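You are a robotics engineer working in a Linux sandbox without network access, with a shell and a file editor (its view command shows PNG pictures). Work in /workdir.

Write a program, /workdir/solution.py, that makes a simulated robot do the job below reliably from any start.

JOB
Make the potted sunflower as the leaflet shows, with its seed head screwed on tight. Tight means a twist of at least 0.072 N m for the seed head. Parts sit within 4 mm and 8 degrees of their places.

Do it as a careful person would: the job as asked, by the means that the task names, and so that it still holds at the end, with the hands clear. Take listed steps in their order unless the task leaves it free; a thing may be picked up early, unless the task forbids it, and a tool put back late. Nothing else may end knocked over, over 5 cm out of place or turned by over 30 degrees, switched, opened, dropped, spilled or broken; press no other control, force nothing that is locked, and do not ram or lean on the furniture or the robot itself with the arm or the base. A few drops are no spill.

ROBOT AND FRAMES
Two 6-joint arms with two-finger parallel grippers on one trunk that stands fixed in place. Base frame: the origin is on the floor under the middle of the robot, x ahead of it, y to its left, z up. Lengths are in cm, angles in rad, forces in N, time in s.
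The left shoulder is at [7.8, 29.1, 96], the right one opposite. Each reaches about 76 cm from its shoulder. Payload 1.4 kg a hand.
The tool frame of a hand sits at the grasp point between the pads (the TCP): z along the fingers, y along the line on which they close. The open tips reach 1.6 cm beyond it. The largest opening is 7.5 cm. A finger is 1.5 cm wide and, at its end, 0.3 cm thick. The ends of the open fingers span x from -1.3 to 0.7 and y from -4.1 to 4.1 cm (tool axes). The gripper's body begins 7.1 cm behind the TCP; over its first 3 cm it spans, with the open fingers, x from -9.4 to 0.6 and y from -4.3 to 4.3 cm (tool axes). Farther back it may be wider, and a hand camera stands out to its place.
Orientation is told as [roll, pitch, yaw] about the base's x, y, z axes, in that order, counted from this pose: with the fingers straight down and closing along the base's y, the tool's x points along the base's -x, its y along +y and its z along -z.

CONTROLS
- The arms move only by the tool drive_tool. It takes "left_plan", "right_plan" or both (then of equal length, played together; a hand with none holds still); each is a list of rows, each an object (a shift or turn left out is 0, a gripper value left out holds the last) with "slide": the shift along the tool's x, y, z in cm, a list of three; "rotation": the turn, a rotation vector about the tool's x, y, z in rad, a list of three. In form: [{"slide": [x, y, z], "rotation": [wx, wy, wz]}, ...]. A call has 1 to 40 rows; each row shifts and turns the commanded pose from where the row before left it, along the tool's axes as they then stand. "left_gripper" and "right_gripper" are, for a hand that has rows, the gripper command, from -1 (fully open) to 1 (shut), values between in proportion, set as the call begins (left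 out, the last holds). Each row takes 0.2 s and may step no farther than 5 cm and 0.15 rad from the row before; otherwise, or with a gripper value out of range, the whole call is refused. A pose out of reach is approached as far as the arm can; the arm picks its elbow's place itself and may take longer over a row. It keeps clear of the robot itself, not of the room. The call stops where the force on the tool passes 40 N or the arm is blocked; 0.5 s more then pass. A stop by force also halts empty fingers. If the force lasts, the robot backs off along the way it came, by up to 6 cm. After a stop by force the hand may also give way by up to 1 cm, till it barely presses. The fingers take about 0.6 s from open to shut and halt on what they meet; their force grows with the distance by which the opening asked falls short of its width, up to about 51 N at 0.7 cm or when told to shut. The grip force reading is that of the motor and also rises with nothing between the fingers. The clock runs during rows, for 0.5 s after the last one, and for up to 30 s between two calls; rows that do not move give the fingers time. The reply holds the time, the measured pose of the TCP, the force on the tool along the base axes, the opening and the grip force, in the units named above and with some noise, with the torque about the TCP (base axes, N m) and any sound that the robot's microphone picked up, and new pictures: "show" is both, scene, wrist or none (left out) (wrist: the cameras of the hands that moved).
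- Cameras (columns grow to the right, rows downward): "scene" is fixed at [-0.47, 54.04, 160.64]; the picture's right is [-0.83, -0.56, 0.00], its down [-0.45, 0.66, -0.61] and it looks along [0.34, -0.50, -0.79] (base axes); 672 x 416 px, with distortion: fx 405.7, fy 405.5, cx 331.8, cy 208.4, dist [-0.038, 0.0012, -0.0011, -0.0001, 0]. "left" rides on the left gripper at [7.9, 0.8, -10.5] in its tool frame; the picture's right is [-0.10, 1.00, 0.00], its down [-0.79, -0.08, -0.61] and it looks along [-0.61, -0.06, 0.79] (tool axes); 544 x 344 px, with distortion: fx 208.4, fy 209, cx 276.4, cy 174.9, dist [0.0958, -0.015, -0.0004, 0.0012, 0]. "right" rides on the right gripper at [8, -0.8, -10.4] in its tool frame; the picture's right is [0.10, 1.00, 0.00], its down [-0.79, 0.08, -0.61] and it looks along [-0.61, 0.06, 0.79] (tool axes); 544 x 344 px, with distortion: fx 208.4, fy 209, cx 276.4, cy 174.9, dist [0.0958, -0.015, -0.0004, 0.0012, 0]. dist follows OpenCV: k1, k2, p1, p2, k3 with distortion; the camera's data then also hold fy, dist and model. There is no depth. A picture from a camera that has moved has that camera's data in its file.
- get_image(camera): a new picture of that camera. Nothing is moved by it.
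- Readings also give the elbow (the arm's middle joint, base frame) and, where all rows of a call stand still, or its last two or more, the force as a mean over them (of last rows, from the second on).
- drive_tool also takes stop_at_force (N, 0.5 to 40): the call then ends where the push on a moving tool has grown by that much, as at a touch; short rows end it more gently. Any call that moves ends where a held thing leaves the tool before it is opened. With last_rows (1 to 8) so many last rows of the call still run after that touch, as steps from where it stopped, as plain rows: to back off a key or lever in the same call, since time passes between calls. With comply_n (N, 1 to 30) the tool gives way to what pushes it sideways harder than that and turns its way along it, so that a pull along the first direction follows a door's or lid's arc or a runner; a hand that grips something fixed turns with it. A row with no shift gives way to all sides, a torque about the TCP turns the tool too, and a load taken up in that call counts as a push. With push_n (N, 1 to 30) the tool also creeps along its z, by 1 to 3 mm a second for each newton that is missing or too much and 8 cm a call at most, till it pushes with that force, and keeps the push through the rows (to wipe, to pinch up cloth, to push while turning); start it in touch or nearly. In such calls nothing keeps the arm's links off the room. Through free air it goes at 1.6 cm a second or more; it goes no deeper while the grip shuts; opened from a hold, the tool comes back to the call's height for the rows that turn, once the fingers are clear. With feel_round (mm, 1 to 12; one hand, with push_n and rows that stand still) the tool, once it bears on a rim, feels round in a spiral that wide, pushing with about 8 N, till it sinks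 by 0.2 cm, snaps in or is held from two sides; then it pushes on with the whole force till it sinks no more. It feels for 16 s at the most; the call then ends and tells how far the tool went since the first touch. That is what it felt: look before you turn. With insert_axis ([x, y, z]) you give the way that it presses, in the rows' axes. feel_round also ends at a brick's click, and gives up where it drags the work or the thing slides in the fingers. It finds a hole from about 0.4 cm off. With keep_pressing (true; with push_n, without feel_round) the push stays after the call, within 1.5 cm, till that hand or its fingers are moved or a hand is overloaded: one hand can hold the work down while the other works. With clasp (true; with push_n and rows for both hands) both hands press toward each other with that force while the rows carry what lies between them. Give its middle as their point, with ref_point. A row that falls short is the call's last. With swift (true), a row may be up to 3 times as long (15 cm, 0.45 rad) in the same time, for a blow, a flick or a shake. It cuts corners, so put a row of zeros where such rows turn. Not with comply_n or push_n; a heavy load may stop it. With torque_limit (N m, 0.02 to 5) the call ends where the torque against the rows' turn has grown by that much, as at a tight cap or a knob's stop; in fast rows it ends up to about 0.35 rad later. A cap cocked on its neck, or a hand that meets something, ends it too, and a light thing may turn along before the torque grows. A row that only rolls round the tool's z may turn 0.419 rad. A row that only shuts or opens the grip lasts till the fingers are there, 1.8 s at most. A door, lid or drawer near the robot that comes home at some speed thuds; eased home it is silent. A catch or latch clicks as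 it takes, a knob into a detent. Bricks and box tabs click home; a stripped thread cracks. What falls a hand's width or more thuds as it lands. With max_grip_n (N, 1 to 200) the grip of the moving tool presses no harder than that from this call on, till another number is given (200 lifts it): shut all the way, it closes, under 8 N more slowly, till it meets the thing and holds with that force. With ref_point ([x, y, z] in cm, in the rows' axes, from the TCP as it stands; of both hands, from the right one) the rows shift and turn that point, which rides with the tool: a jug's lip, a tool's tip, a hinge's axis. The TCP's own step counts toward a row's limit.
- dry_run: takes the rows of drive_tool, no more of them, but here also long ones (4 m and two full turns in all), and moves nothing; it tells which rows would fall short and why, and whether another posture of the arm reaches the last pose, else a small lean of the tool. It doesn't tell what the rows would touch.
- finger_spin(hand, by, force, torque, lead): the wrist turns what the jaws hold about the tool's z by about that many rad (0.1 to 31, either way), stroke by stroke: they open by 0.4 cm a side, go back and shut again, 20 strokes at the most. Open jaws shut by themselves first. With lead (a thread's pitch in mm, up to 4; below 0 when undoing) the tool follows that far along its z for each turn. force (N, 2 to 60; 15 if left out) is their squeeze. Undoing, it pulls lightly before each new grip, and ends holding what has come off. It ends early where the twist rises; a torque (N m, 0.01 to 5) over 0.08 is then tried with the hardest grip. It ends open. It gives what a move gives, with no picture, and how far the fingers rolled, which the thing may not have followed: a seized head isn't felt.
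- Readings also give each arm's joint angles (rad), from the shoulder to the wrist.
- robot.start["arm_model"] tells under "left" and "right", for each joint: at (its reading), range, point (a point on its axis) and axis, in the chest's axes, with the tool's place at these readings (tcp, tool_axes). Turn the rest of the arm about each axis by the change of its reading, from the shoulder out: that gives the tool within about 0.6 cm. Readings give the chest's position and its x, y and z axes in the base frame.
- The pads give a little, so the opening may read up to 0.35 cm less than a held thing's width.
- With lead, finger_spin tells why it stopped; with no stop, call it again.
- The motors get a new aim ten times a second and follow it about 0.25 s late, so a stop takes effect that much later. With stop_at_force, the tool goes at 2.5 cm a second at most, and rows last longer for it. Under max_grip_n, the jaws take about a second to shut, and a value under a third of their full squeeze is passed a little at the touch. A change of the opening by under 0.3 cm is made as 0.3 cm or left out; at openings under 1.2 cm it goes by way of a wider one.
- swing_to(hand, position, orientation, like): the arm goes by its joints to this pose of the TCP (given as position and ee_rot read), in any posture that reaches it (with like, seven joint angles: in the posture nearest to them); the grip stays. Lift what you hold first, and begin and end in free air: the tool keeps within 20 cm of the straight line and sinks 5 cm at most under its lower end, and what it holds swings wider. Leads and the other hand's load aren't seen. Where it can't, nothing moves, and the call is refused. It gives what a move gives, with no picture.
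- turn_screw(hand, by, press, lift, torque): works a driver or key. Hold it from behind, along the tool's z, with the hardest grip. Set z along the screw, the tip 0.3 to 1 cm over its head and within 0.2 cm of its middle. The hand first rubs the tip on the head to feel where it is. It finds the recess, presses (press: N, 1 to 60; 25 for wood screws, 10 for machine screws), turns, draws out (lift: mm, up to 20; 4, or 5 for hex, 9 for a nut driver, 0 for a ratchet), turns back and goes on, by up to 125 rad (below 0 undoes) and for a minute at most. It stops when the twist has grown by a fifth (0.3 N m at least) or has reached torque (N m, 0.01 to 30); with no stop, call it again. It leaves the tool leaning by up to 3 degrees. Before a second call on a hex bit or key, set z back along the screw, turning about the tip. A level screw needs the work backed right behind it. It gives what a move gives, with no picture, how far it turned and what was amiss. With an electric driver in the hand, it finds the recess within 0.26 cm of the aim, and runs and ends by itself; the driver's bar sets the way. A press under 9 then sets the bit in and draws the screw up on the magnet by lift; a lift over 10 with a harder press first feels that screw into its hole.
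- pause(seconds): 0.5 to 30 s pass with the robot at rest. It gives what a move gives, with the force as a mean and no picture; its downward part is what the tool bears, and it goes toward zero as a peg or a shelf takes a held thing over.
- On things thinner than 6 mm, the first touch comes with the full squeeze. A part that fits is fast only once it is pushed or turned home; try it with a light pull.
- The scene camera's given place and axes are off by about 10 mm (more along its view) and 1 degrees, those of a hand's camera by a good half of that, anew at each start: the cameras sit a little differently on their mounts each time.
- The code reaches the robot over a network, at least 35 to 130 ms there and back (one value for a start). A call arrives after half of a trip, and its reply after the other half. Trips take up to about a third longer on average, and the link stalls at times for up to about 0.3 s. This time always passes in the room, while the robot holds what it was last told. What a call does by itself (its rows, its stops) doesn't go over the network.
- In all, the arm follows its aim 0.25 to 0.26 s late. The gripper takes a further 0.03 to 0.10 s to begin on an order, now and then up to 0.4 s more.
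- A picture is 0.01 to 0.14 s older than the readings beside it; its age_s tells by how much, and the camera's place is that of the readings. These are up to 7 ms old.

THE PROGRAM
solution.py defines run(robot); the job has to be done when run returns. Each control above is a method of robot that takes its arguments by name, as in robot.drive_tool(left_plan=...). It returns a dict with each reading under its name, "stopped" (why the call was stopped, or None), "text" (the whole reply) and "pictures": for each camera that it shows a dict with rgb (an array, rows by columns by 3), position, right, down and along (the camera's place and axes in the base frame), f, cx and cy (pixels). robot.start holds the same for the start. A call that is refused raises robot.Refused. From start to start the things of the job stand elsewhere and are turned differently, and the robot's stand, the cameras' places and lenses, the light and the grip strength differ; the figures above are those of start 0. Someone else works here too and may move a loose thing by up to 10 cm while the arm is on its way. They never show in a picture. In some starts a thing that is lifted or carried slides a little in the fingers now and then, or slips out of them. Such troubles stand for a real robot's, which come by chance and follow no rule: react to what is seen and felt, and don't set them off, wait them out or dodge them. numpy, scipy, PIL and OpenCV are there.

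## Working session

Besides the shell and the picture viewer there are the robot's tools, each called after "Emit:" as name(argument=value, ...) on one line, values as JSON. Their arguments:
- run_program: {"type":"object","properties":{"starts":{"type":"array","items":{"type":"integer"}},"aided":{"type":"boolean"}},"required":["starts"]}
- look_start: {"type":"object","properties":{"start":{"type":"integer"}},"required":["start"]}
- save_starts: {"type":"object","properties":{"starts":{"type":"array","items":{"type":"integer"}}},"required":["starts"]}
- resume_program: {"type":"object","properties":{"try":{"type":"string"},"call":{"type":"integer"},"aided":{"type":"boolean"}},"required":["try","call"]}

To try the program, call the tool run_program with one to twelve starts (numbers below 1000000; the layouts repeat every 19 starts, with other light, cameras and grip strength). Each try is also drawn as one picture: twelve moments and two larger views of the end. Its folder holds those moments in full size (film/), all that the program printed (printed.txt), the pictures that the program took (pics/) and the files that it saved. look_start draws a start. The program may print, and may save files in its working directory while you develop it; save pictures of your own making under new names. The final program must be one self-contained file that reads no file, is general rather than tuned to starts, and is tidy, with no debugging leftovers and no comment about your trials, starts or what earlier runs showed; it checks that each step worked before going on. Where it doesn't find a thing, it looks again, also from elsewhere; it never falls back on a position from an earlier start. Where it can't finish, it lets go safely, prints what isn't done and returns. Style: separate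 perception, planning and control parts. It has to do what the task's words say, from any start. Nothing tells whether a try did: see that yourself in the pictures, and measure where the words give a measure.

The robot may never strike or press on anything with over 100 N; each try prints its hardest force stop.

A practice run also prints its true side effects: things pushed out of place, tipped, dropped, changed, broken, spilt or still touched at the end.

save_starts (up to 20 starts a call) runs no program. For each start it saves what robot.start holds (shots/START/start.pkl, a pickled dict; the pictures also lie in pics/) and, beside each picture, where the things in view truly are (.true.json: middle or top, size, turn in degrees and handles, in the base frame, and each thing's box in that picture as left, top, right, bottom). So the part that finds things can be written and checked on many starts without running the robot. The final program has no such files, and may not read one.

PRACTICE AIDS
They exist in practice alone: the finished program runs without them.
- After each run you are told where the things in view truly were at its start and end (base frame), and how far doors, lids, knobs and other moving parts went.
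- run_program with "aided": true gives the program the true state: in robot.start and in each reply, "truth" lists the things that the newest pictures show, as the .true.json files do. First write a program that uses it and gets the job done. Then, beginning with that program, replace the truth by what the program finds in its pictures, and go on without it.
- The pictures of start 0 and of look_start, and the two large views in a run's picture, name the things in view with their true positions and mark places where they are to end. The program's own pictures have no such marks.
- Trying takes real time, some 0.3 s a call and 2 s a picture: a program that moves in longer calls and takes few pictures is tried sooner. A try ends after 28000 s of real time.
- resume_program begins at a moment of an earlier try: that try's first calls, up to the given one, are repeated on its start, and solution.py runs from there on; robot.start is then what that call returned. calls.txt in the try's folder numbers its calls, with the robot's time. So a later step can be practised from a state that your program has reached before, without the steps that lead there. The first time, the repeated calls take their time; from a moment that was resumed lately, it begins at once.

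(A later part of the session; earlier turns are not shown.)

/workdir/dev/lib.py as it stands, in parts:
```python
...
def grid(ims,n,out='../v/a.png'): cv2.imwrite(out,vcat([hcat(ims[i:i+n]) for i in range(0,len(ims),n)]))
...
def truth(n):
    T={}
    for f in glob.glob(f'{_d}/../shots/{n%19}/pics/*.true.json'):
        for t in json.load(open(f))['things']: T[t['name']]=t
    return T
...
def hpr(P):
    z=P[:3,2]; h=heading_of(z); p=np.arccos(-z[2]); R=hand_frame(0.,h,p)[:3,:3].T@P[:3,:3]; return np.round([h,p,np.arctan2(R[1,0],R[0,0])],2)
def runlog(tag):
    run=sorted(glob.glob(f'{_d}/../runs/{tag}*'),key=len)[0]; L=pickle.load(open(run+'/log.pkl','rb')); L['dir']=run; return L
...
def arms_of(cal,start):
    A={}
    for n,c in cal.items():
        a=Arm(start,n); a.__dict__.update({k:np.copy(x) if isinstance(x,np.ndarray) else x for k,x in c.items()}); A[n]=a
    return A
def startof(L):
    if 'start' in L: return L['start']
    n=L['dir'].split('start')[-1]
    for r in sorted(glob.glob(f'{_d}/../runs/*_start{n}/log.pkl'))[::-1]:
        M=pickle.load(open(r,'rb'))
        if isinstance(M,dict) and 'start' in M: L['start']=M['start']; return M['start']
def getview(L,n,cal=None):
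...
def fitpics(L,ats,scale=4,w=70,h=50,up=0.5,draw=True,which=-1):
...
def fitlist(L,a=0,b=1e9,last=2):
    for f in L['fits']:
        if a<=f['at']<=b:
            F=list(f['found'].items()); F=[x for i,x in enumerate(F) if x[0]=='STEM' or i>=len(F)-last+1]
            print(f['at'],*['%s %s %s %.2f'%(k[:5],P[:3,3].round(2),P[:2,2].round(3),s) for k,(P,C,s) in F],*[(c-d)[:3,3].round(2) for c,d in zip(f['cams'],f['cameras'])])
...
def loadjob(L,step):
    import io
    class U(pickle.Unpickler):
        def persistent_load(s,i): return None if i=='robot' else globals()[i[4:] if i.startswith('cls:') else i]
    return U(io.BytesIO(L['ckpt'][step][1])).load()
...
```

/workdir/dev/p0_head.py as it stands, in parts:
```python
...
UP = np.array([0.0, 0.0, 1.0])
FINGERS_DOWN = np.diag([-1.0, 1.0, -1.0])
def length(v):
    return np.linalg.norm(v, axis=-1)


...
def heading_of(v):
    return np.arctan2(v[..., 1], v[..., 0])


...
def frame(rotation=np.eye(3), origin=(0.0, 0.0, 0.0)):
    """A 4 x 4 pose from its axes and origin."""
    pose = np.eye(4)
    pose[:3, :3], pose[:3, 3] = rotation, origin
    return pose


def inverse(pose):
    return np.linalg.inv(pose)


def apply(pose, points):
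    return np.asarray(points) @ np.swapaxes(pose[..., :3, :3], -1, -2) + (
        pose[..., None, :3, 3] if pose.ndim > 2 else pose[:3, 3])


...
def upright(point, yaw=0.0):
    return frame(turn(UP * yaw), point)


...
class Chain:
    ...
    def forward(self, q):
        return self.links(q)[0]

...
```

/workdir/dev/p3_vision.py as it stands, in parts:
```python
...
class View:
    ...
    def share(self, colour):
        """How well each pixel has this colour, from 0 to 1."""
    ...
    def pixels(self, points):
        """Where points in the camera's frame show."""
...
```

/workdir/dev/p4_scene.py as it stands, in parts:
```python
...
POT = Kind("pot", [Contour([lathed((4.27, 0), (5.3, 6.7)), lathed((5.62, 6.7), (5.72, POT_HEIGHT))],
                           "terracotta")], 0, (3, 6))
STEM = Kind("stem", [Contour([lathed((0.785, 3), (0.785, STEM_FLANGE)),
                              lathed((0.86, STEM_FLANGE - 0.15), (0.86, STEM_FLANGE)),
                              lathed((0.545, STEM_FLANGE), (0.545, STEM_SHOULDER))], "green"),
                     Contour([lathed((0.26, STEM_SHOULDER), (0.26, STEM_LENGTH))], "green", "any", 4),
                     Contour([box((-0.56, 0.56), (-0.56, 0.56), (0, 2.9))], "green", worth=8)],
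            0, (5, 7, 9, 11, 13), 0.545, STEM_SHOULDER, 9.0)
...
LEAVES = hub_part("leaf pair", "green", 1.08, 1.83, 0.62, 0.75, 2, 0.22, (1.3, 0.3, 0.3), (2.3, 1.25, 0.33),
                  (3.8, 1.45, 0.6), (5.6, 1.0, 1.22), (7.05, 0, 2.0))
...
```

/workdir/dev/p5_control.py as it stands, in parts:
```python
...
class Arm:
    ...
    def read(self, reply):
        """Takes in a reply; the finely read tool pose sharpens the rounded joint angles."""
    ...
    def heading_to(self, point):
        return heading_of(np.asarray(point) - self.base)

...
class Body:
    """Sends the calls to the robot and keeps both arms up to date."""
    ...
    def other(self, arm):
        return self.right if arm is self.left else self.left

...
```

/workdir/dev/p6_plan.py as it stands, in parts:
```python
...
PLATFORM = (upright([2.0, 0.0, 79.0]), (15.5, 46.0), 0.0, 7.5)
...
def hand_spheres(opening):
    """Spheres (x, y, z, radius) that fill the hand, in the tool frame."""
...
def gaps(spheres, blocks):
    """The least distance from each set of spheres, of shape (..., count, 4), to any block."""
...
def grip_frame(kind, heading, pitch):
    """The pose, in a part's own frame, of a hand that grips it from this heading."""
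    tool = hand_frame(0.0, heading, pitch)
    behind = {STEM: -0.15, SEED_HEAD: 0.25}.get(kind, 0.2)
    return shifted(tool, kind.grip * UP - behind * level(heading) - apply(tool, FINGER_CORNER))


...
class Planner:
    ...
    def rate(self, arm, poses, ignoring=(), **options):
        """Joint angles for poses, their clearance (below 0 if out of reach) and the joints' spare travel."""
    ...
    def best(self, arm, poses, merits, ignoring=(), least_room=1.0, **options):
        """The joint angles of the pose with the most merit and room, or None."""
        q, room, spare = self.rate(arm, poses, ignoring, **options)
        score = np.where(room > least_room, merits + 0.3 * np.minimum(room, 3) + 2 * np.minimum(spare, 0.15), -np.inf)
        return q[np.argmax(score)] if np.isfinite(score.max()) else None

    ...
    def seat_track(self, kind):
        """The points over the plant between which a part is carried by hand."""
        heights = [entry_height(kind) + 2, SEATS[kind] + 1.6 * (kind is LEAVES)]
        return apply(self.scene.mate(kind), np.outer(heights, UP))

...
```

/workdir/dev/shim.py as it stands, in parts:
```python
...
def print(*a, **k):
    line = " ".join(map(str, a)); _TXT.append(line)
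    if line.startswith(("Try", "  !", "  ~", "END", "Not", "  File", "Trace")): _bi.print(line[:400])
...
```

View /workdir/runs/029_start7/film.png

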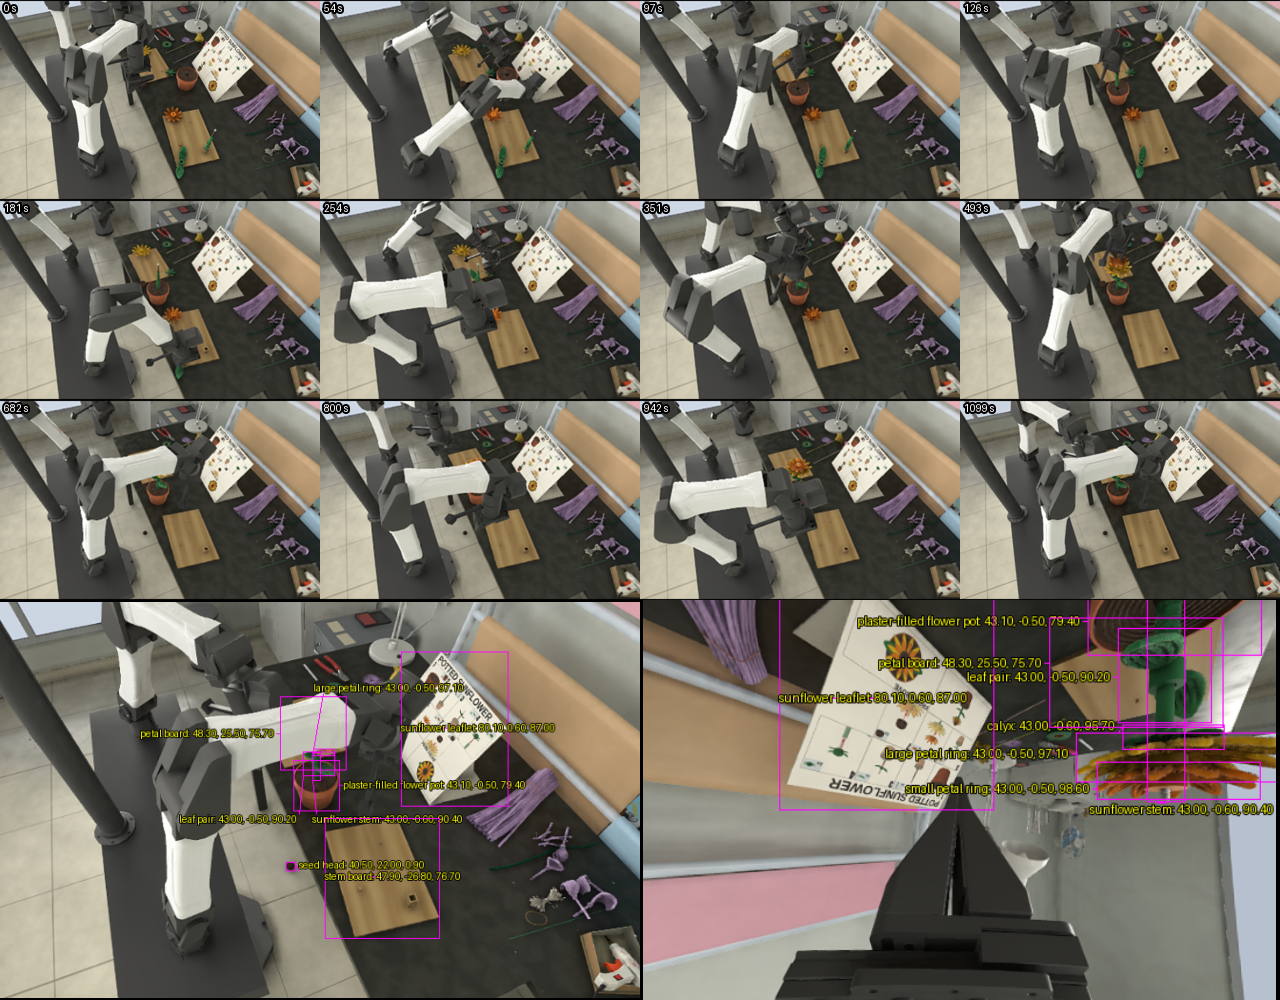

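```bash
cd /workdir/dev && cat > /tmp/t6.py <<'EOF'
exec(open('/workdir/dev/lib.py').read())
L=runlog('029_start20'); job=loadjob(L,2); sc,pl=job.scene,job.planner; arm=job.body.right
v=[v for v in L['views'] if v['held']][-1]
f=[f for f in L['fits'] if f['at']<=106][-1]; print(f['at'],f['found'])
e=[v for v in L['views'] if v['n']==f['at']][0]; A=arms_of(e['arms'],startof(L))['right']
grip=inverse(f['found']['LEAVES'][0])@A.pose; print(hpr(grip),grip[:3,3])
print(arm.chain.low,arm.chain.high,arm.offsets)
for g in (grip,grip_frame(LEAVES,0,0.6),grip_frame(LEAVES,0,0.5),grip_frame(LEAVES,0,0.7)):
    h=arm.heading_to(sc.seen[POT].point)
    for d in (-0.3,0,0.3):
        yaw=h+d-heading_of(g[:3,2])
        T=np.array([upright(p,yaw)@g for p in pl.seat_track(LEAVES)])
        q,room,spare=pl.rate(arm,T,[LEAVES,STEM],loaded=False,opening=3.0); print(hpr(g),d,q[0],room,spare)
EOF
python3 /tmp/t6.py; cat > /tmp/t7.py <<'EOF'
exec(open('/workdir/dev/lib.py').read())
for tag,ns in (('029_start31',(402,434,435,436,462,530)),('029_start7',(366,))):
    L=runlog(tag)
    for c in L['calls']:
        if c['n'] in ns:
            r=c['reply']; s='right' if '31' in tag else 'left'; o='left' if s=='right' else 'right'
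            print(c['n'],r[s+'_position'],r[s+'_ee_rot'],r[s+'_joint angles'],r[s+'_elbow'],'| other',r[o+'_position'],r[o+'_joint angles'])
EOF
python3 /tmp/t7.py; grep -A75 "step 5 done" ../runs/029_start31/out.txt | cut -c1-120 | grep -v "search pot"
```

```text
100 {'LEAVES': (array([[ -0.494,  -0.815,  -0.304,  39.564],
       [  0.852,  -0.523,   0.018, -27.425],
       [ -0.174,  -0.25 ,   0.952,  75.493],
       [  0.   ,   0.   ,   0.   ,   1.   ]]), array([[ 0.013, -0.003, -0.001, -0.   , -0.001, -0.001],
       [-0.003,  0.001,  0.   ,  0.   ,  0.   ,  0.   ],
       [-0.001,  0.   ,  0.   , -0.   , -0.   ,  0.   ],
       [-0.   ,  0.   , -0.   ,  0.   , -0.   ,  0.   ],
       [-0.001,  0.   , -0.   , -0.   ,  0.   ,  0.   ],
       [-0.001,  0.   ,  0.   ,  0.   ,  0.   ,  0.   ]]), np.float64(0.7902784919416582))}
[-2.44  0.54 -0.01] [0.379 0.33  2.411]
[-2.583 -1.536  0.035 -1.536  0.035 -2.059] [3.019 2.059 3.054 1.536 3.107 2.059] [-0.008  0.007  0.006 -0.057 -0.042 -0.056]
[-2.44  0.54 -0.01] -0.3 [0.774 0.985 0.285 1.49  1.755 0.322] [-9.     8.127] [0.    0.266]
[-2.44  0.54 -0.01] 0 [0.743 0.938 0.285 1.489 1.589 0.035] [-9.     8.127] [0.    0.276]
[-2.44  0.54 -0.01] 0.3 [ 0.713  0.989  0.285  1.49   1.424 -0.252] [-9.     8.127] [0.    0.265]
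[0.  0.6 0. ] -0.3 [0.781 0.724 0.614 1.282 1.776 0.331] [17.77   8.162] [0.099 0.304]
[0.  0.6 0. ] 0 [0.742 0.683 0.69  1.221 1.588 0.047] [18.254  8.162] [0.122 0.314]
[0.  0.6 0. ] 0.3 [ 0.704  0.732  0.601  1.291  1.401 -0.237] [17.687  8.162] [0.095 0.303]
[0.  0.5 0. ] -0.3 [0.769 1.087 0.285 1.491 1.743 0.333] [-9.     8.153] [0.    0.242]
[0.  0.5 0. ] 0 [0.743 1.002 0.285 1.49  1.589 0.046] [-9.     8.153] [0.    0.251]
[0.  0.5 0. ] 0.3 [ 0.717  1.091  0.285  1.491  1.437 -0.243] [-9.     8.153] [0.    0.241]
[0.  0.7 0. ] -0.3 [0.793 0.545 0.958 1.02  1.81  0.324] [19.661  8.162] [0.202 0.357]
[0.  0.7 0. ] 0 [0.741 0.515 1.013 0.967 1.587 0.049] [19.661  8.161] [0.218 0.368]
[0.  0.7 0. ] 0.3 [ 0.69   0.552  0.95   1.026  1.365 -0.226] [19.655  8.161] [0.2   0.355]
402 [27.51, 21.17, 79.54] [-0.319, -0.131, 2.487] [1.243, 1.019, 0.0, 1.079, 0.702, 1.553, -1.22] [13.9, -6.8, 109.89] | other [27.0, 33.26, 102.08] [-0.152, -0.339, 0.0, 1.934, 1.227, 1.574, -0.002]
434 [26.99, 21.04, 79.48] [-0.318, -0.253, 2.527] [1.21, 0.963, 0.0, 1.182, 0.621, 1.419, -1.248] [14.4, -7.81, 111.11] | other [26.71, 33.17, 102.14] [-0.155, -0.344, 0.0, 1.936, 1.236, 1.566, -0.002]
435 [27.02, 21.04, 79.51] [-0.318, -0.253, 2.527] [1.21, 0.963, 0.0, 1.183, 0.621, 1.419, -1.248] [14.4, -7.89, 111.09] | other [26.71, 33.17, 102.14] [-0.155, -0.344, 0.0, 1.936, 1.236, 1.566, -0.002]
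436 [27.02, 21.03, 79.51] [-0.318, -0.253, 2.527] [1.21, 0.963, 0.0, 1.183, 0.621, 1.419, -1.248] [14.4, -7.89, 111.09] | other [26.71, 33.17, 102.14] [-0.155, -0.344, 0.0, 1.936, 1.236, 1.566, -0.002]
462 [26.83, 21.14, 81.37] [-0.284, -0.195, 2.497] [1.23, 0.991, 0.0, 1.042, 0.777, 1.477, -1.223] [14.0, -7.29, 110.5] | other [27.09, 33.14, 102.21] [-0.155, -0.337, 0.0, 1.929, 1.229, 1.562, 0.003]
530 [28.61, -11.91, 78.16] [-0.044, -0.805, -0.763] [0.979, 0.511, 0.0, 2.15, 0.712, 2.349, 1.855] [14.29, -17.6, 118.99] | other [26.93, 33.24, 101.98] [-0.161, -0.34, 0.0, 1.941, 1.225, 1.564, 0.005]
366 [32.09, 21.73, 77.73] [-0.024, -0.756, 0.396] [0.541, 0.182, 0.0, 2.752, -0.321, 2.138, 0.77] [11.8, 26.49, 122.01] | other [26.48, -33.37, 102.32] [-0.166, -0.333, 0.0, 1.92, 1.26, 1.566, -0.007]
step 5 done: call 397 clock [601.2] cpu 5
take seed head right 0.6
line 401 [0.07 0.92] 4.44 [-0.08 -0.14 -0.04]
  ! 402 None ["right hand out of reach, approached as far as the arm can: row 7 (row 7: the arm would meet the robot's b
Trying again: the seed head is not where it was.
search seed head [([27.4, 20.4, 75.4], 0.12, 0.95), ([43.1, 6.2, 74.8], 0.06, 0.25), ([42.9, 6.3, 74.7], 0.06, 0.25)]
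aside seed head right [ 27.21 -10.24  75.  ] [-0.  0.  1.]
line 429 [0.71 0.61] 5.93 [-0.07 -0.01 -0.02]
Trying again: the seed head is not where it was.
  ! 434 stopped in row 2 (right hand): the arm was blocked (arm near the robot's body); the commanded pose is now the me
  ! 435 None ["right hand out of reach, approached as far as the arm can: row 1 (row 1: the arm would meet the robot's b
Trying again: the right arm was stopped on its way.
  ! 436 None ["right hand out of reach, approached as far as the arm can: row 1 (row 1: the arm would meet the robot's b
search seed head [([27.5, 20.5, 75.4], 0.21, 0.94), ([52.6, -61.9, 75.4], 0.57, 0.32), ([52.9, -62.2, 75.0], 0.36, 0.32)
take seed head right 0.6
line 461 [1.34 0.8 ] 5.86 [-0.14 -0.05 -0.03]
  ! 462 None ["right hand out of reach, approached as far as the arm can: row 7 (row 7: the arm would meet the robot's b
line 463 [0.9  0.57] 3.4 [-0.07 -0.01 -0.06]
line 465 [0.79 0.57] 3.39 [-0.08 -0.02 -0.06]
line 467 [-0.14  0.16] 1.7 [-0.   -0.01  0.03]
Trying again: the seed head is not where it was.
search seed head [([27.4, 20.5, 75.4], 0.16, 0.93), ([52.9, -62.1, 75.0], 0.25, 0.31), ([52.6, -61.9, 75.4], 0.48, 0.31)
aside seed head right [ 29.51 -13.04  75.  ] [-0.  0.  1.]
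line 496 [0.84 0.25] 5.53 [0.03 0.09 0.  ]
line 498 [-0.01 -0.02] 1.63 [ 0.02 -0.    0.14]
line 501 [ 0.01 -0.03] 0.67 [ 0.05 -0.02  0.14]
line 503 [0.23 0.12] 0.31 [ 0.03 -0.01  0.05]
line 506 [0.28 0.09] 0.55 [ 0.02 -0.02  0.05]
line 512 [-0.04  0.15] 0.64 [0.02 0.   0.05]
line 515 [0.   0.09] 0.64 [0.02 0.   0.06]
line 518 [0.03 0.04] 0.6 [ 0.02 -0.    0.06]
  pick 8 [0.03 0.03 0.16] [ 0.  -0.4  0.1]
  corner [0.39 0.   0.38] 3.91
  ! 530 None ["right hand out of reach, approached as far as the arm can: row 3 (row 3: the arm would meet the robot's b
take seed head left 0.5
line 535 [ 0.57 -0.74] 5.16 [ 0.04 -0.24  0.01]
line 537 [-0.42  0.11] 1.59 [ 0.   -0.04 -0.04]
line 539 [-0.42  0.06] 1.08 [-0.01 -0.05 -0.05]
line 542 [-0.05  0.07] 0.93 [-0.01 -0.08 -0.06]
  pick 4 [-0.03 -0.24  0.12] [0.  1.5 1.9]
  corner [0.08 0.03 0.19] 3.88
line 552 [-0.72  0.18] 2.52 [-0.01  0.01 -0.  ]
line 555 [ 0.04 -0.02] 1.19 [-0.   -0.03 -0.  ]
line 558 [0.1  0.09] 0.76 [ 0.01 -0.05  0.  ]
line 565 [ 0.03 -0.04] 0.8 [ 0.   -0.05  0.  ]
dip 19.6 [ 0.05  0.02 19.17] [-0.2 -0.3  0.4]
check seed head 0.3 0.092
step 6 done: call 578 clock [993.3] cpu 16
stroke 0 2 [-0.11  0.   -0.11] [0.02 0.05 0.01 0.  ] 3.97 0.26
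stroke 1 0 [ 0.06 -0.08 -0.14] [0.04 0.06 0.04 0.02] 3.84 0.25
stroke 2 0 [-0.1   0.1  -0.08] [0.06 0.   0.04 0.06] 3.97 0.2
stroke 3 0 [-0.06  0.14 -0.  ] [0.04 0.05 0.01 0.04] 3.94 0.21
stroke 4 0 [ 0.04 -0.   -0.13] [0.06 0.03 0.06 0.  ] 3.88 0.15
stroke 5 0 [-0.1   0.14 -0.07] [0.01 0.05 0.04 0.05] 3.94 0.15
stroke 6 0 [0.06 0.02 0.02] [0.06 0.07 0.06 0.  ] 3.97 0.09
stroke 7 0 [-0.07  0.1   0.11] [0.05 0.02 0.06 0.04] 3.88 0.12
stroke 8 0 [ 0.1   0.06 -0.09] [0.02 0.06 0.05 0.02] 3.94 0.06
stroke 9 1 [ 0.05  0.07 -0.13] [0.05 0.06 0.04 0.06] 3.97 0.1
  wide 696 0.31 0.75
stroke 10 3 [-0.14 -0.11 -0.53] [0.07 0.05 0.08 0.18] 3.84 -0.01
tight 11 [0.23] 0.05 -0.03724272504564041
step 7 done: call 734 clock [1263.1] cpu 21
```

```bash
cd /workdir/dev && cat > /tmp/t8.py <<'EOF'
exec(open('/workdir/dev/lib.py').read())
for tag,ns in (('029_start31',(402,434,436,462,530)),('029_start7',(366,))):
    L=runlog(tag); job=loadjob(L,6); s='right' if '31' in tag else 'left'; arm=getattr(job.body,s)
    for c in L['calls']:
        if c['n'] in ns:
            r=c['reply']; arm.read(r); arm.stand=np.eye(4); arm.offsets=np.zeros(6); arm.drift=np.eye(4)
            T=arm.chain.forward(arm.q); S=hand_spheres(arm.opening); S=np.c_[apply(T,S[:,:3]),S[:,3]]
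            g=gaps(S[:,None],[PLATFORM]); k=np.argmin(g); print(c['n'],hpr(T),g[k].round(2),hand_spheres(arm.opening)[k],S[k].round(1), 'dist to other base',np.min(length((S[:,:3]-job.body.other(arm).base)[:,:2])-S[:,3]).round(1),'own',np.min(length((S[:,:3]-arm.base)[:,:2])-S[:,3]).round(1))
# closest approaches without complaint
for tag in [os.path.basename(d) for d in sorted(glob.glob('/workdir/runs/02[689]*'))]:
    L=runlog(tag); body=Body(type('R',(),dict(start=dict(startof(L))))()); best=[]
    for c in L['calls']:
        r=c['reply']
        if c['name']=='get_image' or r.get('stopped') or 'out of reach' in r['text']: continue
        for arm in body.arms:
            T=frame(Rotation.from_euler("xyz", r[arm.name + "_ee_rot"]).as_matrix() @ FINGERS_DOWN,r[arm.name+'_position']); S=hand_spheres(r[arm.name+'_grip_width']); S=np.c_[apply(T,S[:,:3]),S[:,3]]
            g=gaps(S[:,None],[PLATFORM]); k=np.argmin(g); best.append((g[k].round(1),c['n'],k,S[k,:3].round(1).tolist()))
    print(tag,[(float(a),b,int(c),d) for a,b,c,d in sorted(best)[:2]])
EOF
python3 /tmp/t8.py; cat > /tmp/t9.py <<'EOF'
exec(open('/workdir/dev/lib.py').read())
L=runlog('029_start31'); fitlist(L,398,475)
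ims=fitpics(L,[401,403,429,431,467,469],3,70,55,1.0)
M=runlog('029_start5'); fitlist(M,308,335); ims+=fitpics(M,[309,313,319,321,323,327],3,70,55,1.0)
grid(ims,3)
EOF
python3 /tmp/t9.py | grep -v POT
```

```text
402 [ 1.3   0.34 -1.17] -0.65 [-7.4    3.745 -6.6    1.8  ] [18.7 20.8 85.6  1.8] dist to other base 13.7 own 46.3
434 [ 1.61  0.4  -0.88] -1.05 [-7.4   4.66 -6.6   1.8 ] [18.2 19.2 86.   1.8] dist to other base 14.5 own 45.3
436 [ 1.61  0.4  -0.88] -1.03 [-7.4   4.66 -6.6   1.8 ] [18.3 19.2 86.   1.8] dist to other base 14.5 own 45.3
462 [ 1.52  0.34 -0.95] -0.03 [-7.4   3.73 -6.6   1.8 ] [18.5 20.6 88.   1.8] dist to other base 13.8 own 46.2
530 [-0.82  0.8  -0.04] -0.58 [  8.    0.  -11.2   2.1] [19.  -2.1 80.2  2.1] dist to other base 32.6 own 23.3
366 [ 0.36  0.76 -0.03] -0.11 [  8.    0.  -11.2   2.1] [19.5 16.8 80.4  2.1] dist to other base 46.6 own 16.5
026_start0 [(2.2, 402, 26, [21.5, 34.3, 88.1]), (2.3, 529, 26, [21.8, 24.7, 87.4])]
026_start1 [(1.9, 233, 26, [21.5, 35.0, 85.2]), (1.9, 252, 26, [21.5, 35.3, 84.5])]
026_start2 [(1.9, 84, 26, [20.7, -38.6, 88.9]), (1.9, 91, 26, [21.5, -38.9, 84.5])]
026_start3 [(3.3, 189, 26, [22.5, 29.8, 88.5]), (3.5, 197, 26, [23.1, 29.8, 84.6])]
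028_start1 [(0.9, 423, 26, [20.5, 31.7, 84.9]), (1.0, 371, 26, [20.6, 33.5, 84.5])]
028_start12 [(0.2, 317, 26, [19.8, 6.8, 85.7]), (0.5, 375, 16, [19.8, 16.4, 88.0])]
028_start15 [(2.9, 40, 26, [22.0, -38.4, 88.6]), (3.3, 93, 26, [22.6, -32.4, 88.4])]
028_start17 [(1.2, 245, 26, [20.8, 31.4, 84.7]), (1.4, 191, 26, [21.0, 36.1, 84.0])]
028_start18 [(1.3, 106, 26, [20.9, -31.3, 84.3]), (1.4, 104, 26, [21.0, -31.3, 84.3])]
028_start8 [(0.8, 236, 4, [19.8, 29.3, 86.8]), (2.0, 256, 4, [21.1, 29.4, 83.1])]
029_start20 [(-0.4, 106, 26, [19.1, -21.6, 86.9]), (1.6, 103, 26, [21.2, -21.5, 83.0])]
029_start31 [(-1.0, 433, 6, [18.3, 19.2, 86.0]), (-0.9, 437, 6, [18.4, 19.2, 86.0])]
029_start34 [(2.6, 40, 26, [21.8, -38.4, 88.4]), (2.9, 84, 26, [22.3, -32.4, 88.0])]
029_start5 [(0.9, 243, 11, [20.0, -18.8, 84.5]), (1.0, 253, 11, [20.1, -18.6, 83.4])]
029_start7 [(1.2, 363, 26, [20.8, 17.3, 78.9]), (1.3, 362, 26, [20.9, 17.3, 84.1])]
401 SEED_ [27.42 19.98 75.27] [-0.53  0.1 ] 0.51 [0. 0. 0.]
403 SEED_ [27.39 20.06 74.98] [-0.507  0.158] 0.33 [ 0. -0.  0.]
417 SEED_ [27.42 20.4  75.39] [-0.108  0.062] 0.95 [0. 0. 0.] [-0.05  0.02  0.01] [-0.03 -0.02 -0.  ] [0. 0. 0.]
417 SEED_ [43.06  6.24 74.77] [-0.015 -0.053] 0.25 [-0. -0.  0.] [-0.01  0.02 -0.01] [-0.03 -0.03 -0.03] [0.11 0.09 0.06]
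417 SEED_ [42.91  6.35 74.67] [-0.006 -0.061] 0.25 [-0. -0.  0.] [ 0.01  0.04 -0.  ] [-0.06 -0.05 -0.04] [0.07 0.06 0.04]
417 SEED_ [42.94  6.44 74.75] [ 0.072 -0.214] 0.23 [-0. -0.  0.] [-0.    0.05 -0.01] [-0.04 -0.05 -0.03] [0.1  0.08 0.05]
417 SEED_ [42.83  6.44 74.7 ] [ 0.124 -0.151] 0.23 [-0. -0.  0.] [ 0.    0.05 -0.01] [-0.06 -0.04 -0.04] [0.1  0.07 0.05]
417 SEED_ [43.01  6.24 74.69] [-0.047  0.057] 0.23 [-0. -0.  0.] [-0.01  0.02 -0.01] [-0.04 -0.02 -0.03] [0.08 0.07 0.04]
417 SEED_ [41.67  4.4  76.46] [ 0.069 -0.039] 0.19 [ 0.  0. -0.] [-0.    0.01 -0.  ] [-0.02 -0.1  -0.05] [0.01 0.05 0.02]
417 SEED_ [42.5  -6.06 74.99] [-0.022  0.068] 0.20 [-0. -0. -0.] [-0.07  0.11  0.02] [ 0.03  0.04 -0.01] [ 0.04 -0.07  0.03]
417 SEED_ [42.65 -5.93 74.71] [0.023 0.044] 0.21 [ 0. -0. -0.] [-0.04  0.07  0.01] [-0.03  0.04 -0.03] [ 0.05 -0.05  0.03]
417 SEED_ [42.69 -5.86 74.76] [-0.003 -0.034] 0.21 [ 0. -0. -0.] [-0.05  0.09  0.02] [-0.05 -0.01 -0.01] [ 0.08 -0.02  0.03]
417 SEED_ [42.51 -5.98 74.83] [0.11  0.116] 0.21 [ 0. -0. -0.] [-0.05  0.09  0.02] [-0.05  0.01 -0.02] [ 0.09 -0.03  0.03]
417 SEED_ [42.48 -6.09 74.98] [0.063 0.266] 0.21 [ 0. -0. -0.] [-0.06  0.1   0.02] [-0.01  0.04 -0.02] [ 0.07 -0.05  0.03]
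417 SEED_ [42.75 -5.99 74.98] [-0.276  0.109] 0.18 [ 0. -0.  0.] [-0.03  0.07  0.01] [-0.02  0.05 -0.03] [ 0.03 -0.07  0.03]
423 STEM [40.69  0.32 80.6 ] [-0.001  0.008] 0.57 SMALL [40.66  0.47 97.67] [-0.014  0.004] 0.84 [ 0.33 -0.19  0.08] [0.38 0.38 0.08]
429 SEED_ [27.28 19.95 75.31] [-0.538  0.148] 0.53 [0. 0. 0.]
431 SEED_ [27.56 19.76 75.57] [-0.502  0.187] 0.39 [-0.  0. -0.]
449 SEED_ [27.5  20.46 75.4 ] [-0.178  0.105] 0.94 [ 0.  0. -0.] [-0.04  0.04  0.02] [-0.06 -0.06 -0.01] [0. 0. 0.]
449 SEED_ [ 52.32 -61.67  75.59] [0.343 0.042] 0.26 [ 0. -0.  0.] [0. 0. 0.] [0. 0. 0.] [0. 0. 0.]
449 SEED_ [ 52.87 -62.16  75.04] [ 0.349 -0.003] 0.32 [ 0.  0. -0.] [0. 0. 0.] [0. 0. 0.] [0. 0. 0.]
449 SEED_ [ 52.62 -62.62  75.53] [ 0.415 -0.347] 0.19 [ 0.  0. -0.] [0. 0. 0.] [0. 0. 0.] [0. 0. 0.]
449 SEED_ [ 52.61 -61.93  75.4 ] [0.534 0.047] 0.32 [ 0. -0.  0.] [0. 0. 0.] [0. 0. 0.] [0. 0. 0.]
449 SEED_ [ 52.49 -61.92  75.36] [0.23  0.268] 0.21 [ 0. -0.  0.] [0. 0. 0.] [0. 0. 0.] [0. 0. 0.]
449 SEED_ [ 52.36 -61.6   75.28] [-0.054  0.059] 0.16 [ 0. -0.  0.] [0. 0. 0.] [0. 0. 0.] [0. 0. 0.]
449 SEED_ [41.99 -5.51 75.4 ] [0.072 0.126] 0.18 [-0.  0.  0.] [ 0.03 -0.03  0.01] [0. 0. 0.] [ 0.  0. -0.]
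449 SEED_ [42.62 -5.77 74.59] [-0.019  0.027] 0.20 [ 0. -0. -0.] [ 0.02 -0.05  0.02] [-0.02  0.07  0.02] [-0.03  0.04 -0.03]
449 SEED_ [42.67 -5.75 74.66] [-0.047 -0.029] 0.17 [0. 0. 0.] [ 0.05 -0.05  0.03] [-0.03  0.06  0.01] [-0.03  0.   -0.01]
449 SEED_ [42.42 -5.96 74.69] [0.156 0.16 ] 0.19 [ 0. -0.  0.] [ 0.05 -0.05  0.03] [-0.04  0.09  0.02] [-0.03  0.01 -0.02]
449 SEED_ [42.48 -6.07 74.94] [-0.045  0.384] 0.20 [ 0. -0. -0.] [ 0.03 -0.05  0.02] [-0.02  0.07  0.02] [-0.02  0.03 -0.02]
449 SEED_ [42.74 -5.9  74.84] [-0.248  0.068] 0.18 [ 0. -0.  0.] [ 0.03 -0.04  0.02] [-0.07  0.08  0.01] [ 0.    0.02 -0.01]
455 STEM [40.67  0.34 80.6 ] [-0.005  0.008] 0.58 SMALL [40.57  0.5  97.78] [-0.015  0.001] 0.84 [ 0.22 -0.15  0.24] [0.24 0.3  0.2 ]
461 SEED_ [27.34 19.93 75.43] [-0.453  0.13 ] 0.53 [0. 0. 0.]
463 SEED_ [27.38 19.92 75.46] [-0.436  0.155] 0.58 [-0.  0. -0.]
465 SEED_ [27.34 20.   75.49] [-0.431  0.184] 0.49 [ 0. -0. -0.]
467 SEED_ [27.35 20.1  75.4 ] [-0.447  0.173] 0.40 [-0. -0.  0.]
470 SEED_ [27.53 19.81 75.48] [-0.416  0.198] 0.40 [-0.  0. -0.]
309 SEED_ [25.46  6.64 75.13] [0.012 0.024] 0.51 [ 0. -0. -0.]
311 SEED_ [25.42  5.57 75.43] [ 0.019 -0.013] 0.55 [ 0.  0. -0.]
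313 SEED_ [25.48  5.69 75.5 ] [ 0.017 -0.033] 0.55 [-0. -0. -0.]
316 SEED_ [25.42  5.76 75.39] [ 0.015 -0.061] 0.56 [ 0. -0.  0.]
319 SEED_ [25.46  6.39 75.16] [ 0.001 -0.065] 0.54 [-0. -0.  0.]
321 SEED_ [25.49  5.85 75.4 ] [ 0.006 -0.098] 0.64 [-0.  0. -0.]
323 SEED_ [25.57  6.56 75.18] [-0.01  -0.091] 0.51 [-0. -0.  0.]
325 SEED_ [25.54  6.47 75.08] [-0.022 -0.089] 0.52 [0. 0. 0.]
327 SEED_ [25.68  6.71 75.1 ] [-0.018 -0.069] 0.59 [-0. -0. -0.]
330 SEED_ [25.77  6.66 75.19] [-0.025 -0.065] 0.52 [-0.  0. -0.]
```

View /workdir/v/a.png

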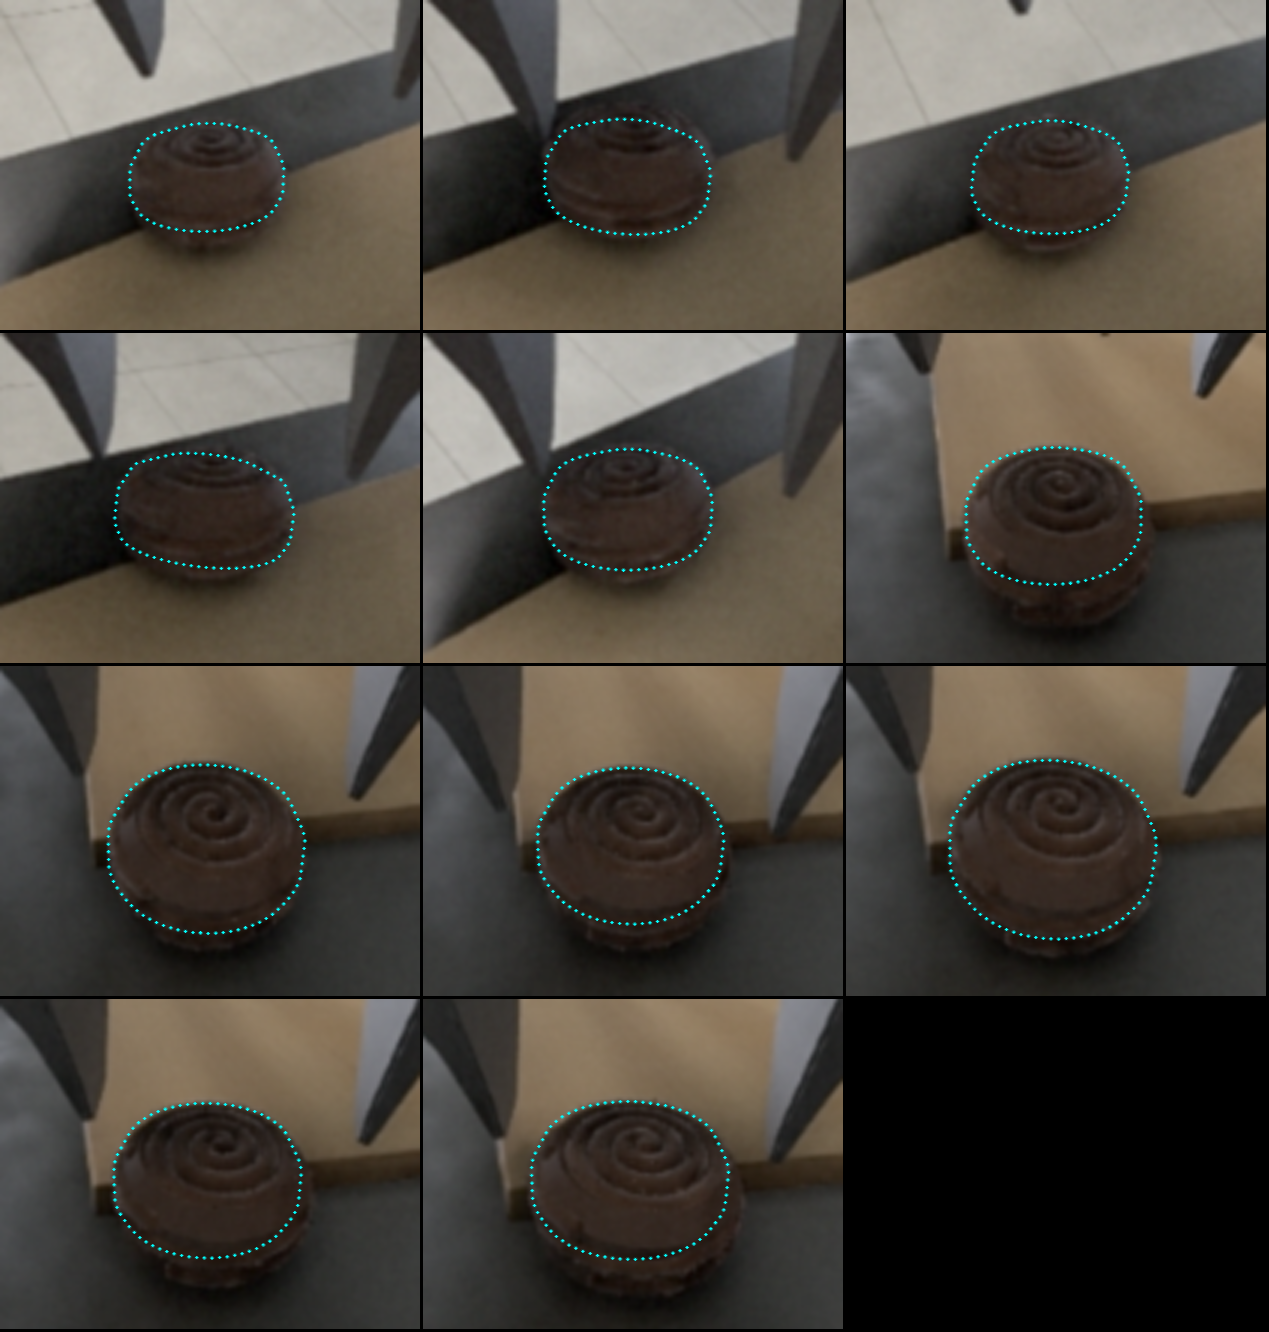

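```bash
cd /workdir/dev && cat > /tmp/t9.py <<'EOF'
exec(open('/workdir/dev/lib.py').read())
M=runlog('029_start5'); fitlist(M,355,400)
_show=show
def show(v,it,s,c): return _show(v,it,s,c,0.5)
ims=fitpics(M,[369],5,42,34,1.0,False)+fitpics(M,[369],5,42,34,1.0)+fitpics(M,[309,313],4,52,44,1.0,False)+fitpics(M,[355,359],4,52,44,1.0)
grid(ims[:2]+ims[4:5]+ims[2:4]+ims[5:],3)
print(truth(5)['seed head'])
EOF
python3 /tmp/t9.py | grep -v POT
```

```text
355 SEED_ [24.33  5.17 74.5 ] [0.01  0.188] 0.53 [ 0. -0.  0.]
357 SEED_ [24.34  4.62 74.9 ] [0.016 0.171] 0.64 [-0.  0. -0.]
359 SEED_ [24.43  4.63 74.93] [0.013 0.167] 0.52 [-0. -0. -0.]
362 SEED_ [24.34  4.65 74.94] [0.002 0.161] 0.48 [ 0. -0. -0.]
364 SEED_ [24.17  4.64 74.95] [-0.068  0.173] 0.46 [ 0.  0. -0.]
369 STEM [38.97 -1.99 80.6 ] [-0.004  0.001] 0.82 SEED_ [ 39.17  -1.9  102.42] [-0.054 -0.155] 0.82 [-0.06  0.01  0.11] [ 0.1  -0.12  0.22]
372 STEM [38.97 -2.   80.61] [-0.002  0.002] 0.82 SEED_ [ 38.83  -1.99 101.82] [-0.001 -0.017] 0.82 [ 0.03 -0.03 -0.01] [-0.   -0.02 -0.09]
376 STEM [38.98 -2.02 80.6 ] [-0.001  0.004] 0.82 SEED_ [ 38.92  -1.92 100.94] [ 0.049 -0.012] 0.84 [ 0.05  0.03 -0.03] [-0.05  0.07  0.06]
385 STEM [39.01 -1.99 80.61] [0.001 0.003] 0.87 SEED_ [ 38.91  -1.89 100.54] [ 0.062 -0.009] 0.89 [ 0.01 -0.02  0.01] [-0.    0.06 -0.03]
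393 STEM [38.97 -2.   80.61] [0.001 0.001] 0.86 SEED_ [ 38.97  -2.02 100.32] [ 0.072 -0.006] 0.84 [ 0.02 -0.03 -0.02] [-0.02 -0.   -0.02]
397 STEM [39.   -1.99 80.61] [0.002 0.   ] 0.85 SEED_ [ 38.97  -2.07 100.9 ] [ 0.049 -0.015] 0.89 [0.01 0.   0.  ] [ 0.02  0.02 -0.04]
400 STEM [38.94 -1.96 80.61] [ 0.019 -0.014] 0.90 SEED_ [39.31 -2.24 99.57] [0.069 0.036] 0.87 [-0.19  0.06 -0.03] [ 0.04 -0.04 -0.04]
{'name': 'seed head', 'centre': [26.1, 5.7, 76.4], 'size': [4.0, 4.0, 1.9], 'yaw': -126.0, 'tilt': 15, 'foot_top_z': [74.8, 78.1], 'box': [242, 61, 267, 91]}
```

View /workdir/v/a.png

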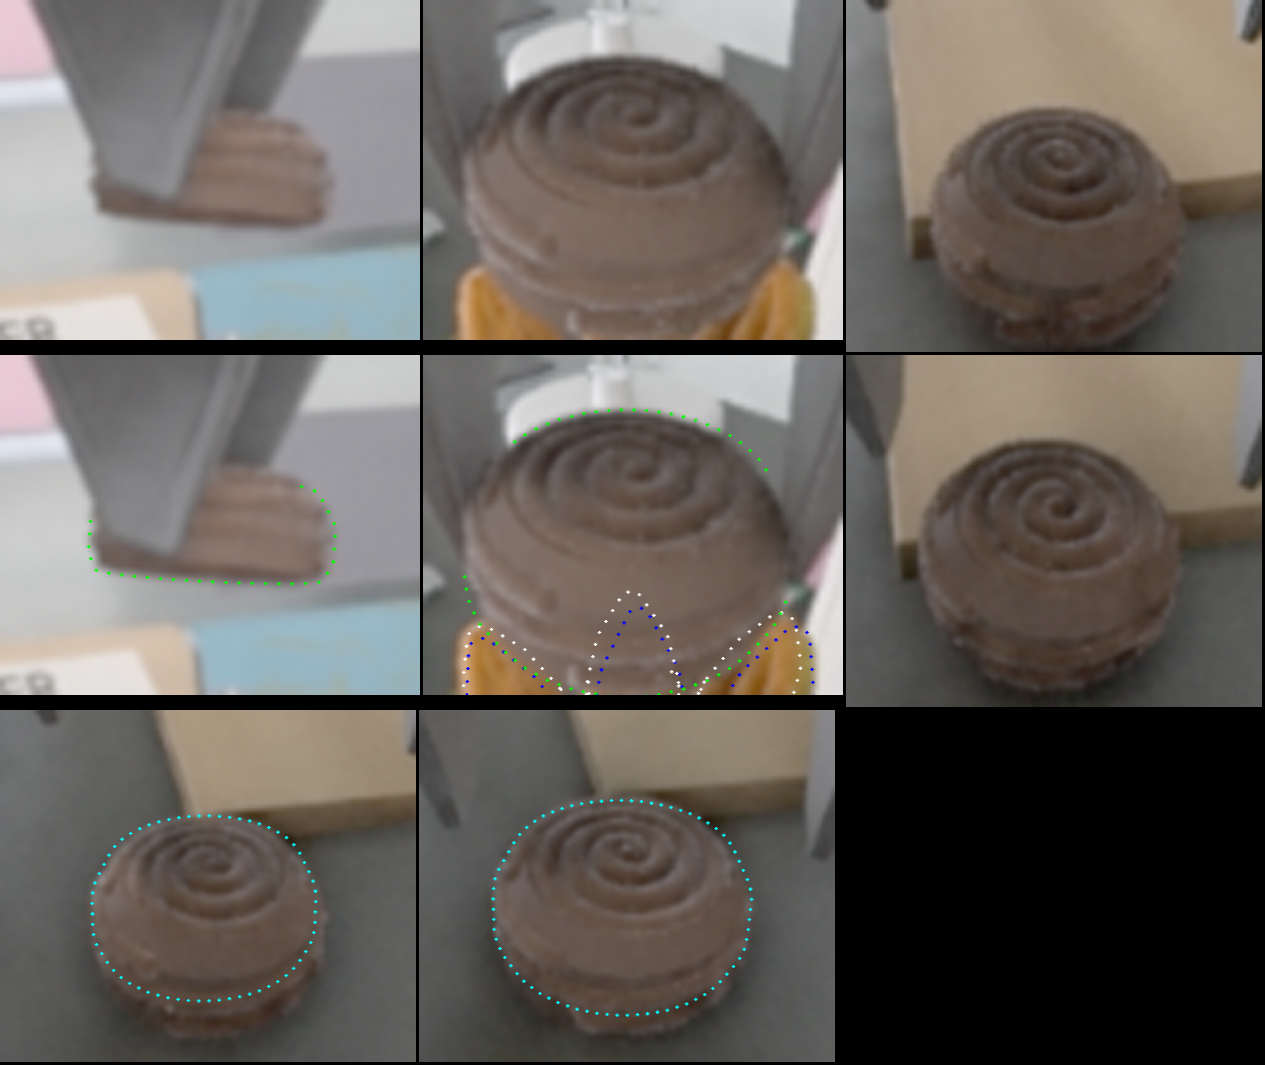

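```bash
cd /workdir/dev && cat > /tmp/t9.py <<'EOF'
exec(open('/workdir/dev/lib.py').read())
ims=[]
for tag,ns in (('029_start5',(309,355,359)),('029_start31',(401,431)),('028_start12',(309,))):
    M=runlog(tag)
    for n in ns:
        f=[f for f in M['fits'] if f['at']==n][0]; v=getview(M,n); c=v.pixels(apply(inverse(f['cams'][0])@f['found']['SEED_HEAD'][0],UP)); x,y=np.int32(c)
        hsv=cv2.cvtColor(cv2.GaussianBlur(v.rgb,(0,0),0.6),cv2.COLOR_RGB2HSV); hsv[...,0]=(hsv[...,0]+30)%360-30
        print(n); print(hsv[y-42:y+1:3,x].T.round(2))
        s=np.uint8(255*v.share('brown'))[y-48:y+48,x-55:x+55][::-1,::-1]; ims.append(cv2.cvtColor(cv2.resize(s,None,fx=3,fy=3),cv2.COLOR_GRAY2BGR)); ims.append(show(v,[],3,(x-55,y-48,x+55,y+48),0.5))
grid(ims,4)
EOF
python3 /tmp/t9.py
```

```text
309
[[20.88 17.1  18.99 16.49 18.05 21.76 21.45 18.63 22.01 21.2  21.44 20.35 15.98 21.69 19.45]
 [ 0.5   0.66  0.56  0.56  0.44  0.43  0.43  0.41  0.45  0.54  0.38  0.61  0.4   0.6   0.4 ]
 [ 0.04  0.04  0.05  0.06  0.06  0.11  0.12  0.12  0.12  0.11  0.11  0.07  0.12  0.08  0.11]]
355
[[51.4  28.42 21.46 20.2  21.1  24.23 19.61 22.98 21.08 20.14 21.64 19.23 21.94 20.89 21.28]
 [ 0.23  0.34  0.62  0.5   0.58  0.53  0.43  0.44  0.47  0.44  0.47  0.43  0.55  0.39  0.55]
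 [ 0.05  0.06  0.07  0.08  0.11  0.09  0.1   0.13  0.14  0.14  0.15  0.14  0.13  0.15  0.11]]
359
[[55.37 46.95 21.37 23.23 24.04 19.58 20.76 21.53 20.07 22.55 19.11 19.34 21.12 21.16 18.65]
 [ 0.26  0.31  0.51  0.55  0.51  0.51  0.44  0.42  0.42  0.42  0.43  0.4   0.57  0.5   0.47]
 [ 0.05  0.04  0.07  0.09  0.11  0.11  0.12  0.15  0.15  0.15  0.17  0.17  0.11  0.14  0.11]]
401
[[36.16 36.47 36.49 33.61 35.64 23.3  21.05 19.29 20.08 19.54 20.65 21.18 23.66 18.93 16.  ]
 [ 0.42  0.43  0.44  0.45  0.5   0.5   0.55  0.38  0.61  0.46  0.45  0.46  0.5   0.4   0.53]
 [ 0.27  0.25  0.22  0.17  0.1   0.11  0.11  0.14  0.11  0.13  0.13  0.14  0.14  0.14  0.08]]
431
[[37.3  35.24 37.4  36.98 36.19 21.6  20.77 16.09 19.68 20.78 20.02 19.22 21.52 22.61 18.95]
 [ 0.45  0.44  0.46  0.46  0.5   0.43  0.62  0.57  0.56  0.63  0.5   0.49  0.48  0.47  0.46]
 [ 0.22  0.21  0.17  0.13  0.08  0.11  0.1   0.09  0.1   0.1   0.1   0.12  0.12  0.11  0.11]]
309
[[40.32 40.7  33.57 38.63 10.39 24.95 19.49 22.14 21.82 21.38 24.93 20.38 19.25 22.21 18.77]
 [ 0.47  0.54  0.68  0.71  0.43  0.42  0.42  0.52  0.59  0.48  0.55  0.43  0.49  0.48  0.42]
 [ 0.05  0.04  0.02  0.02  0.02  0.04  0.06  0.06  0.07  0.07  0.09  0.09  0.09  0.09  0.11]]
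```

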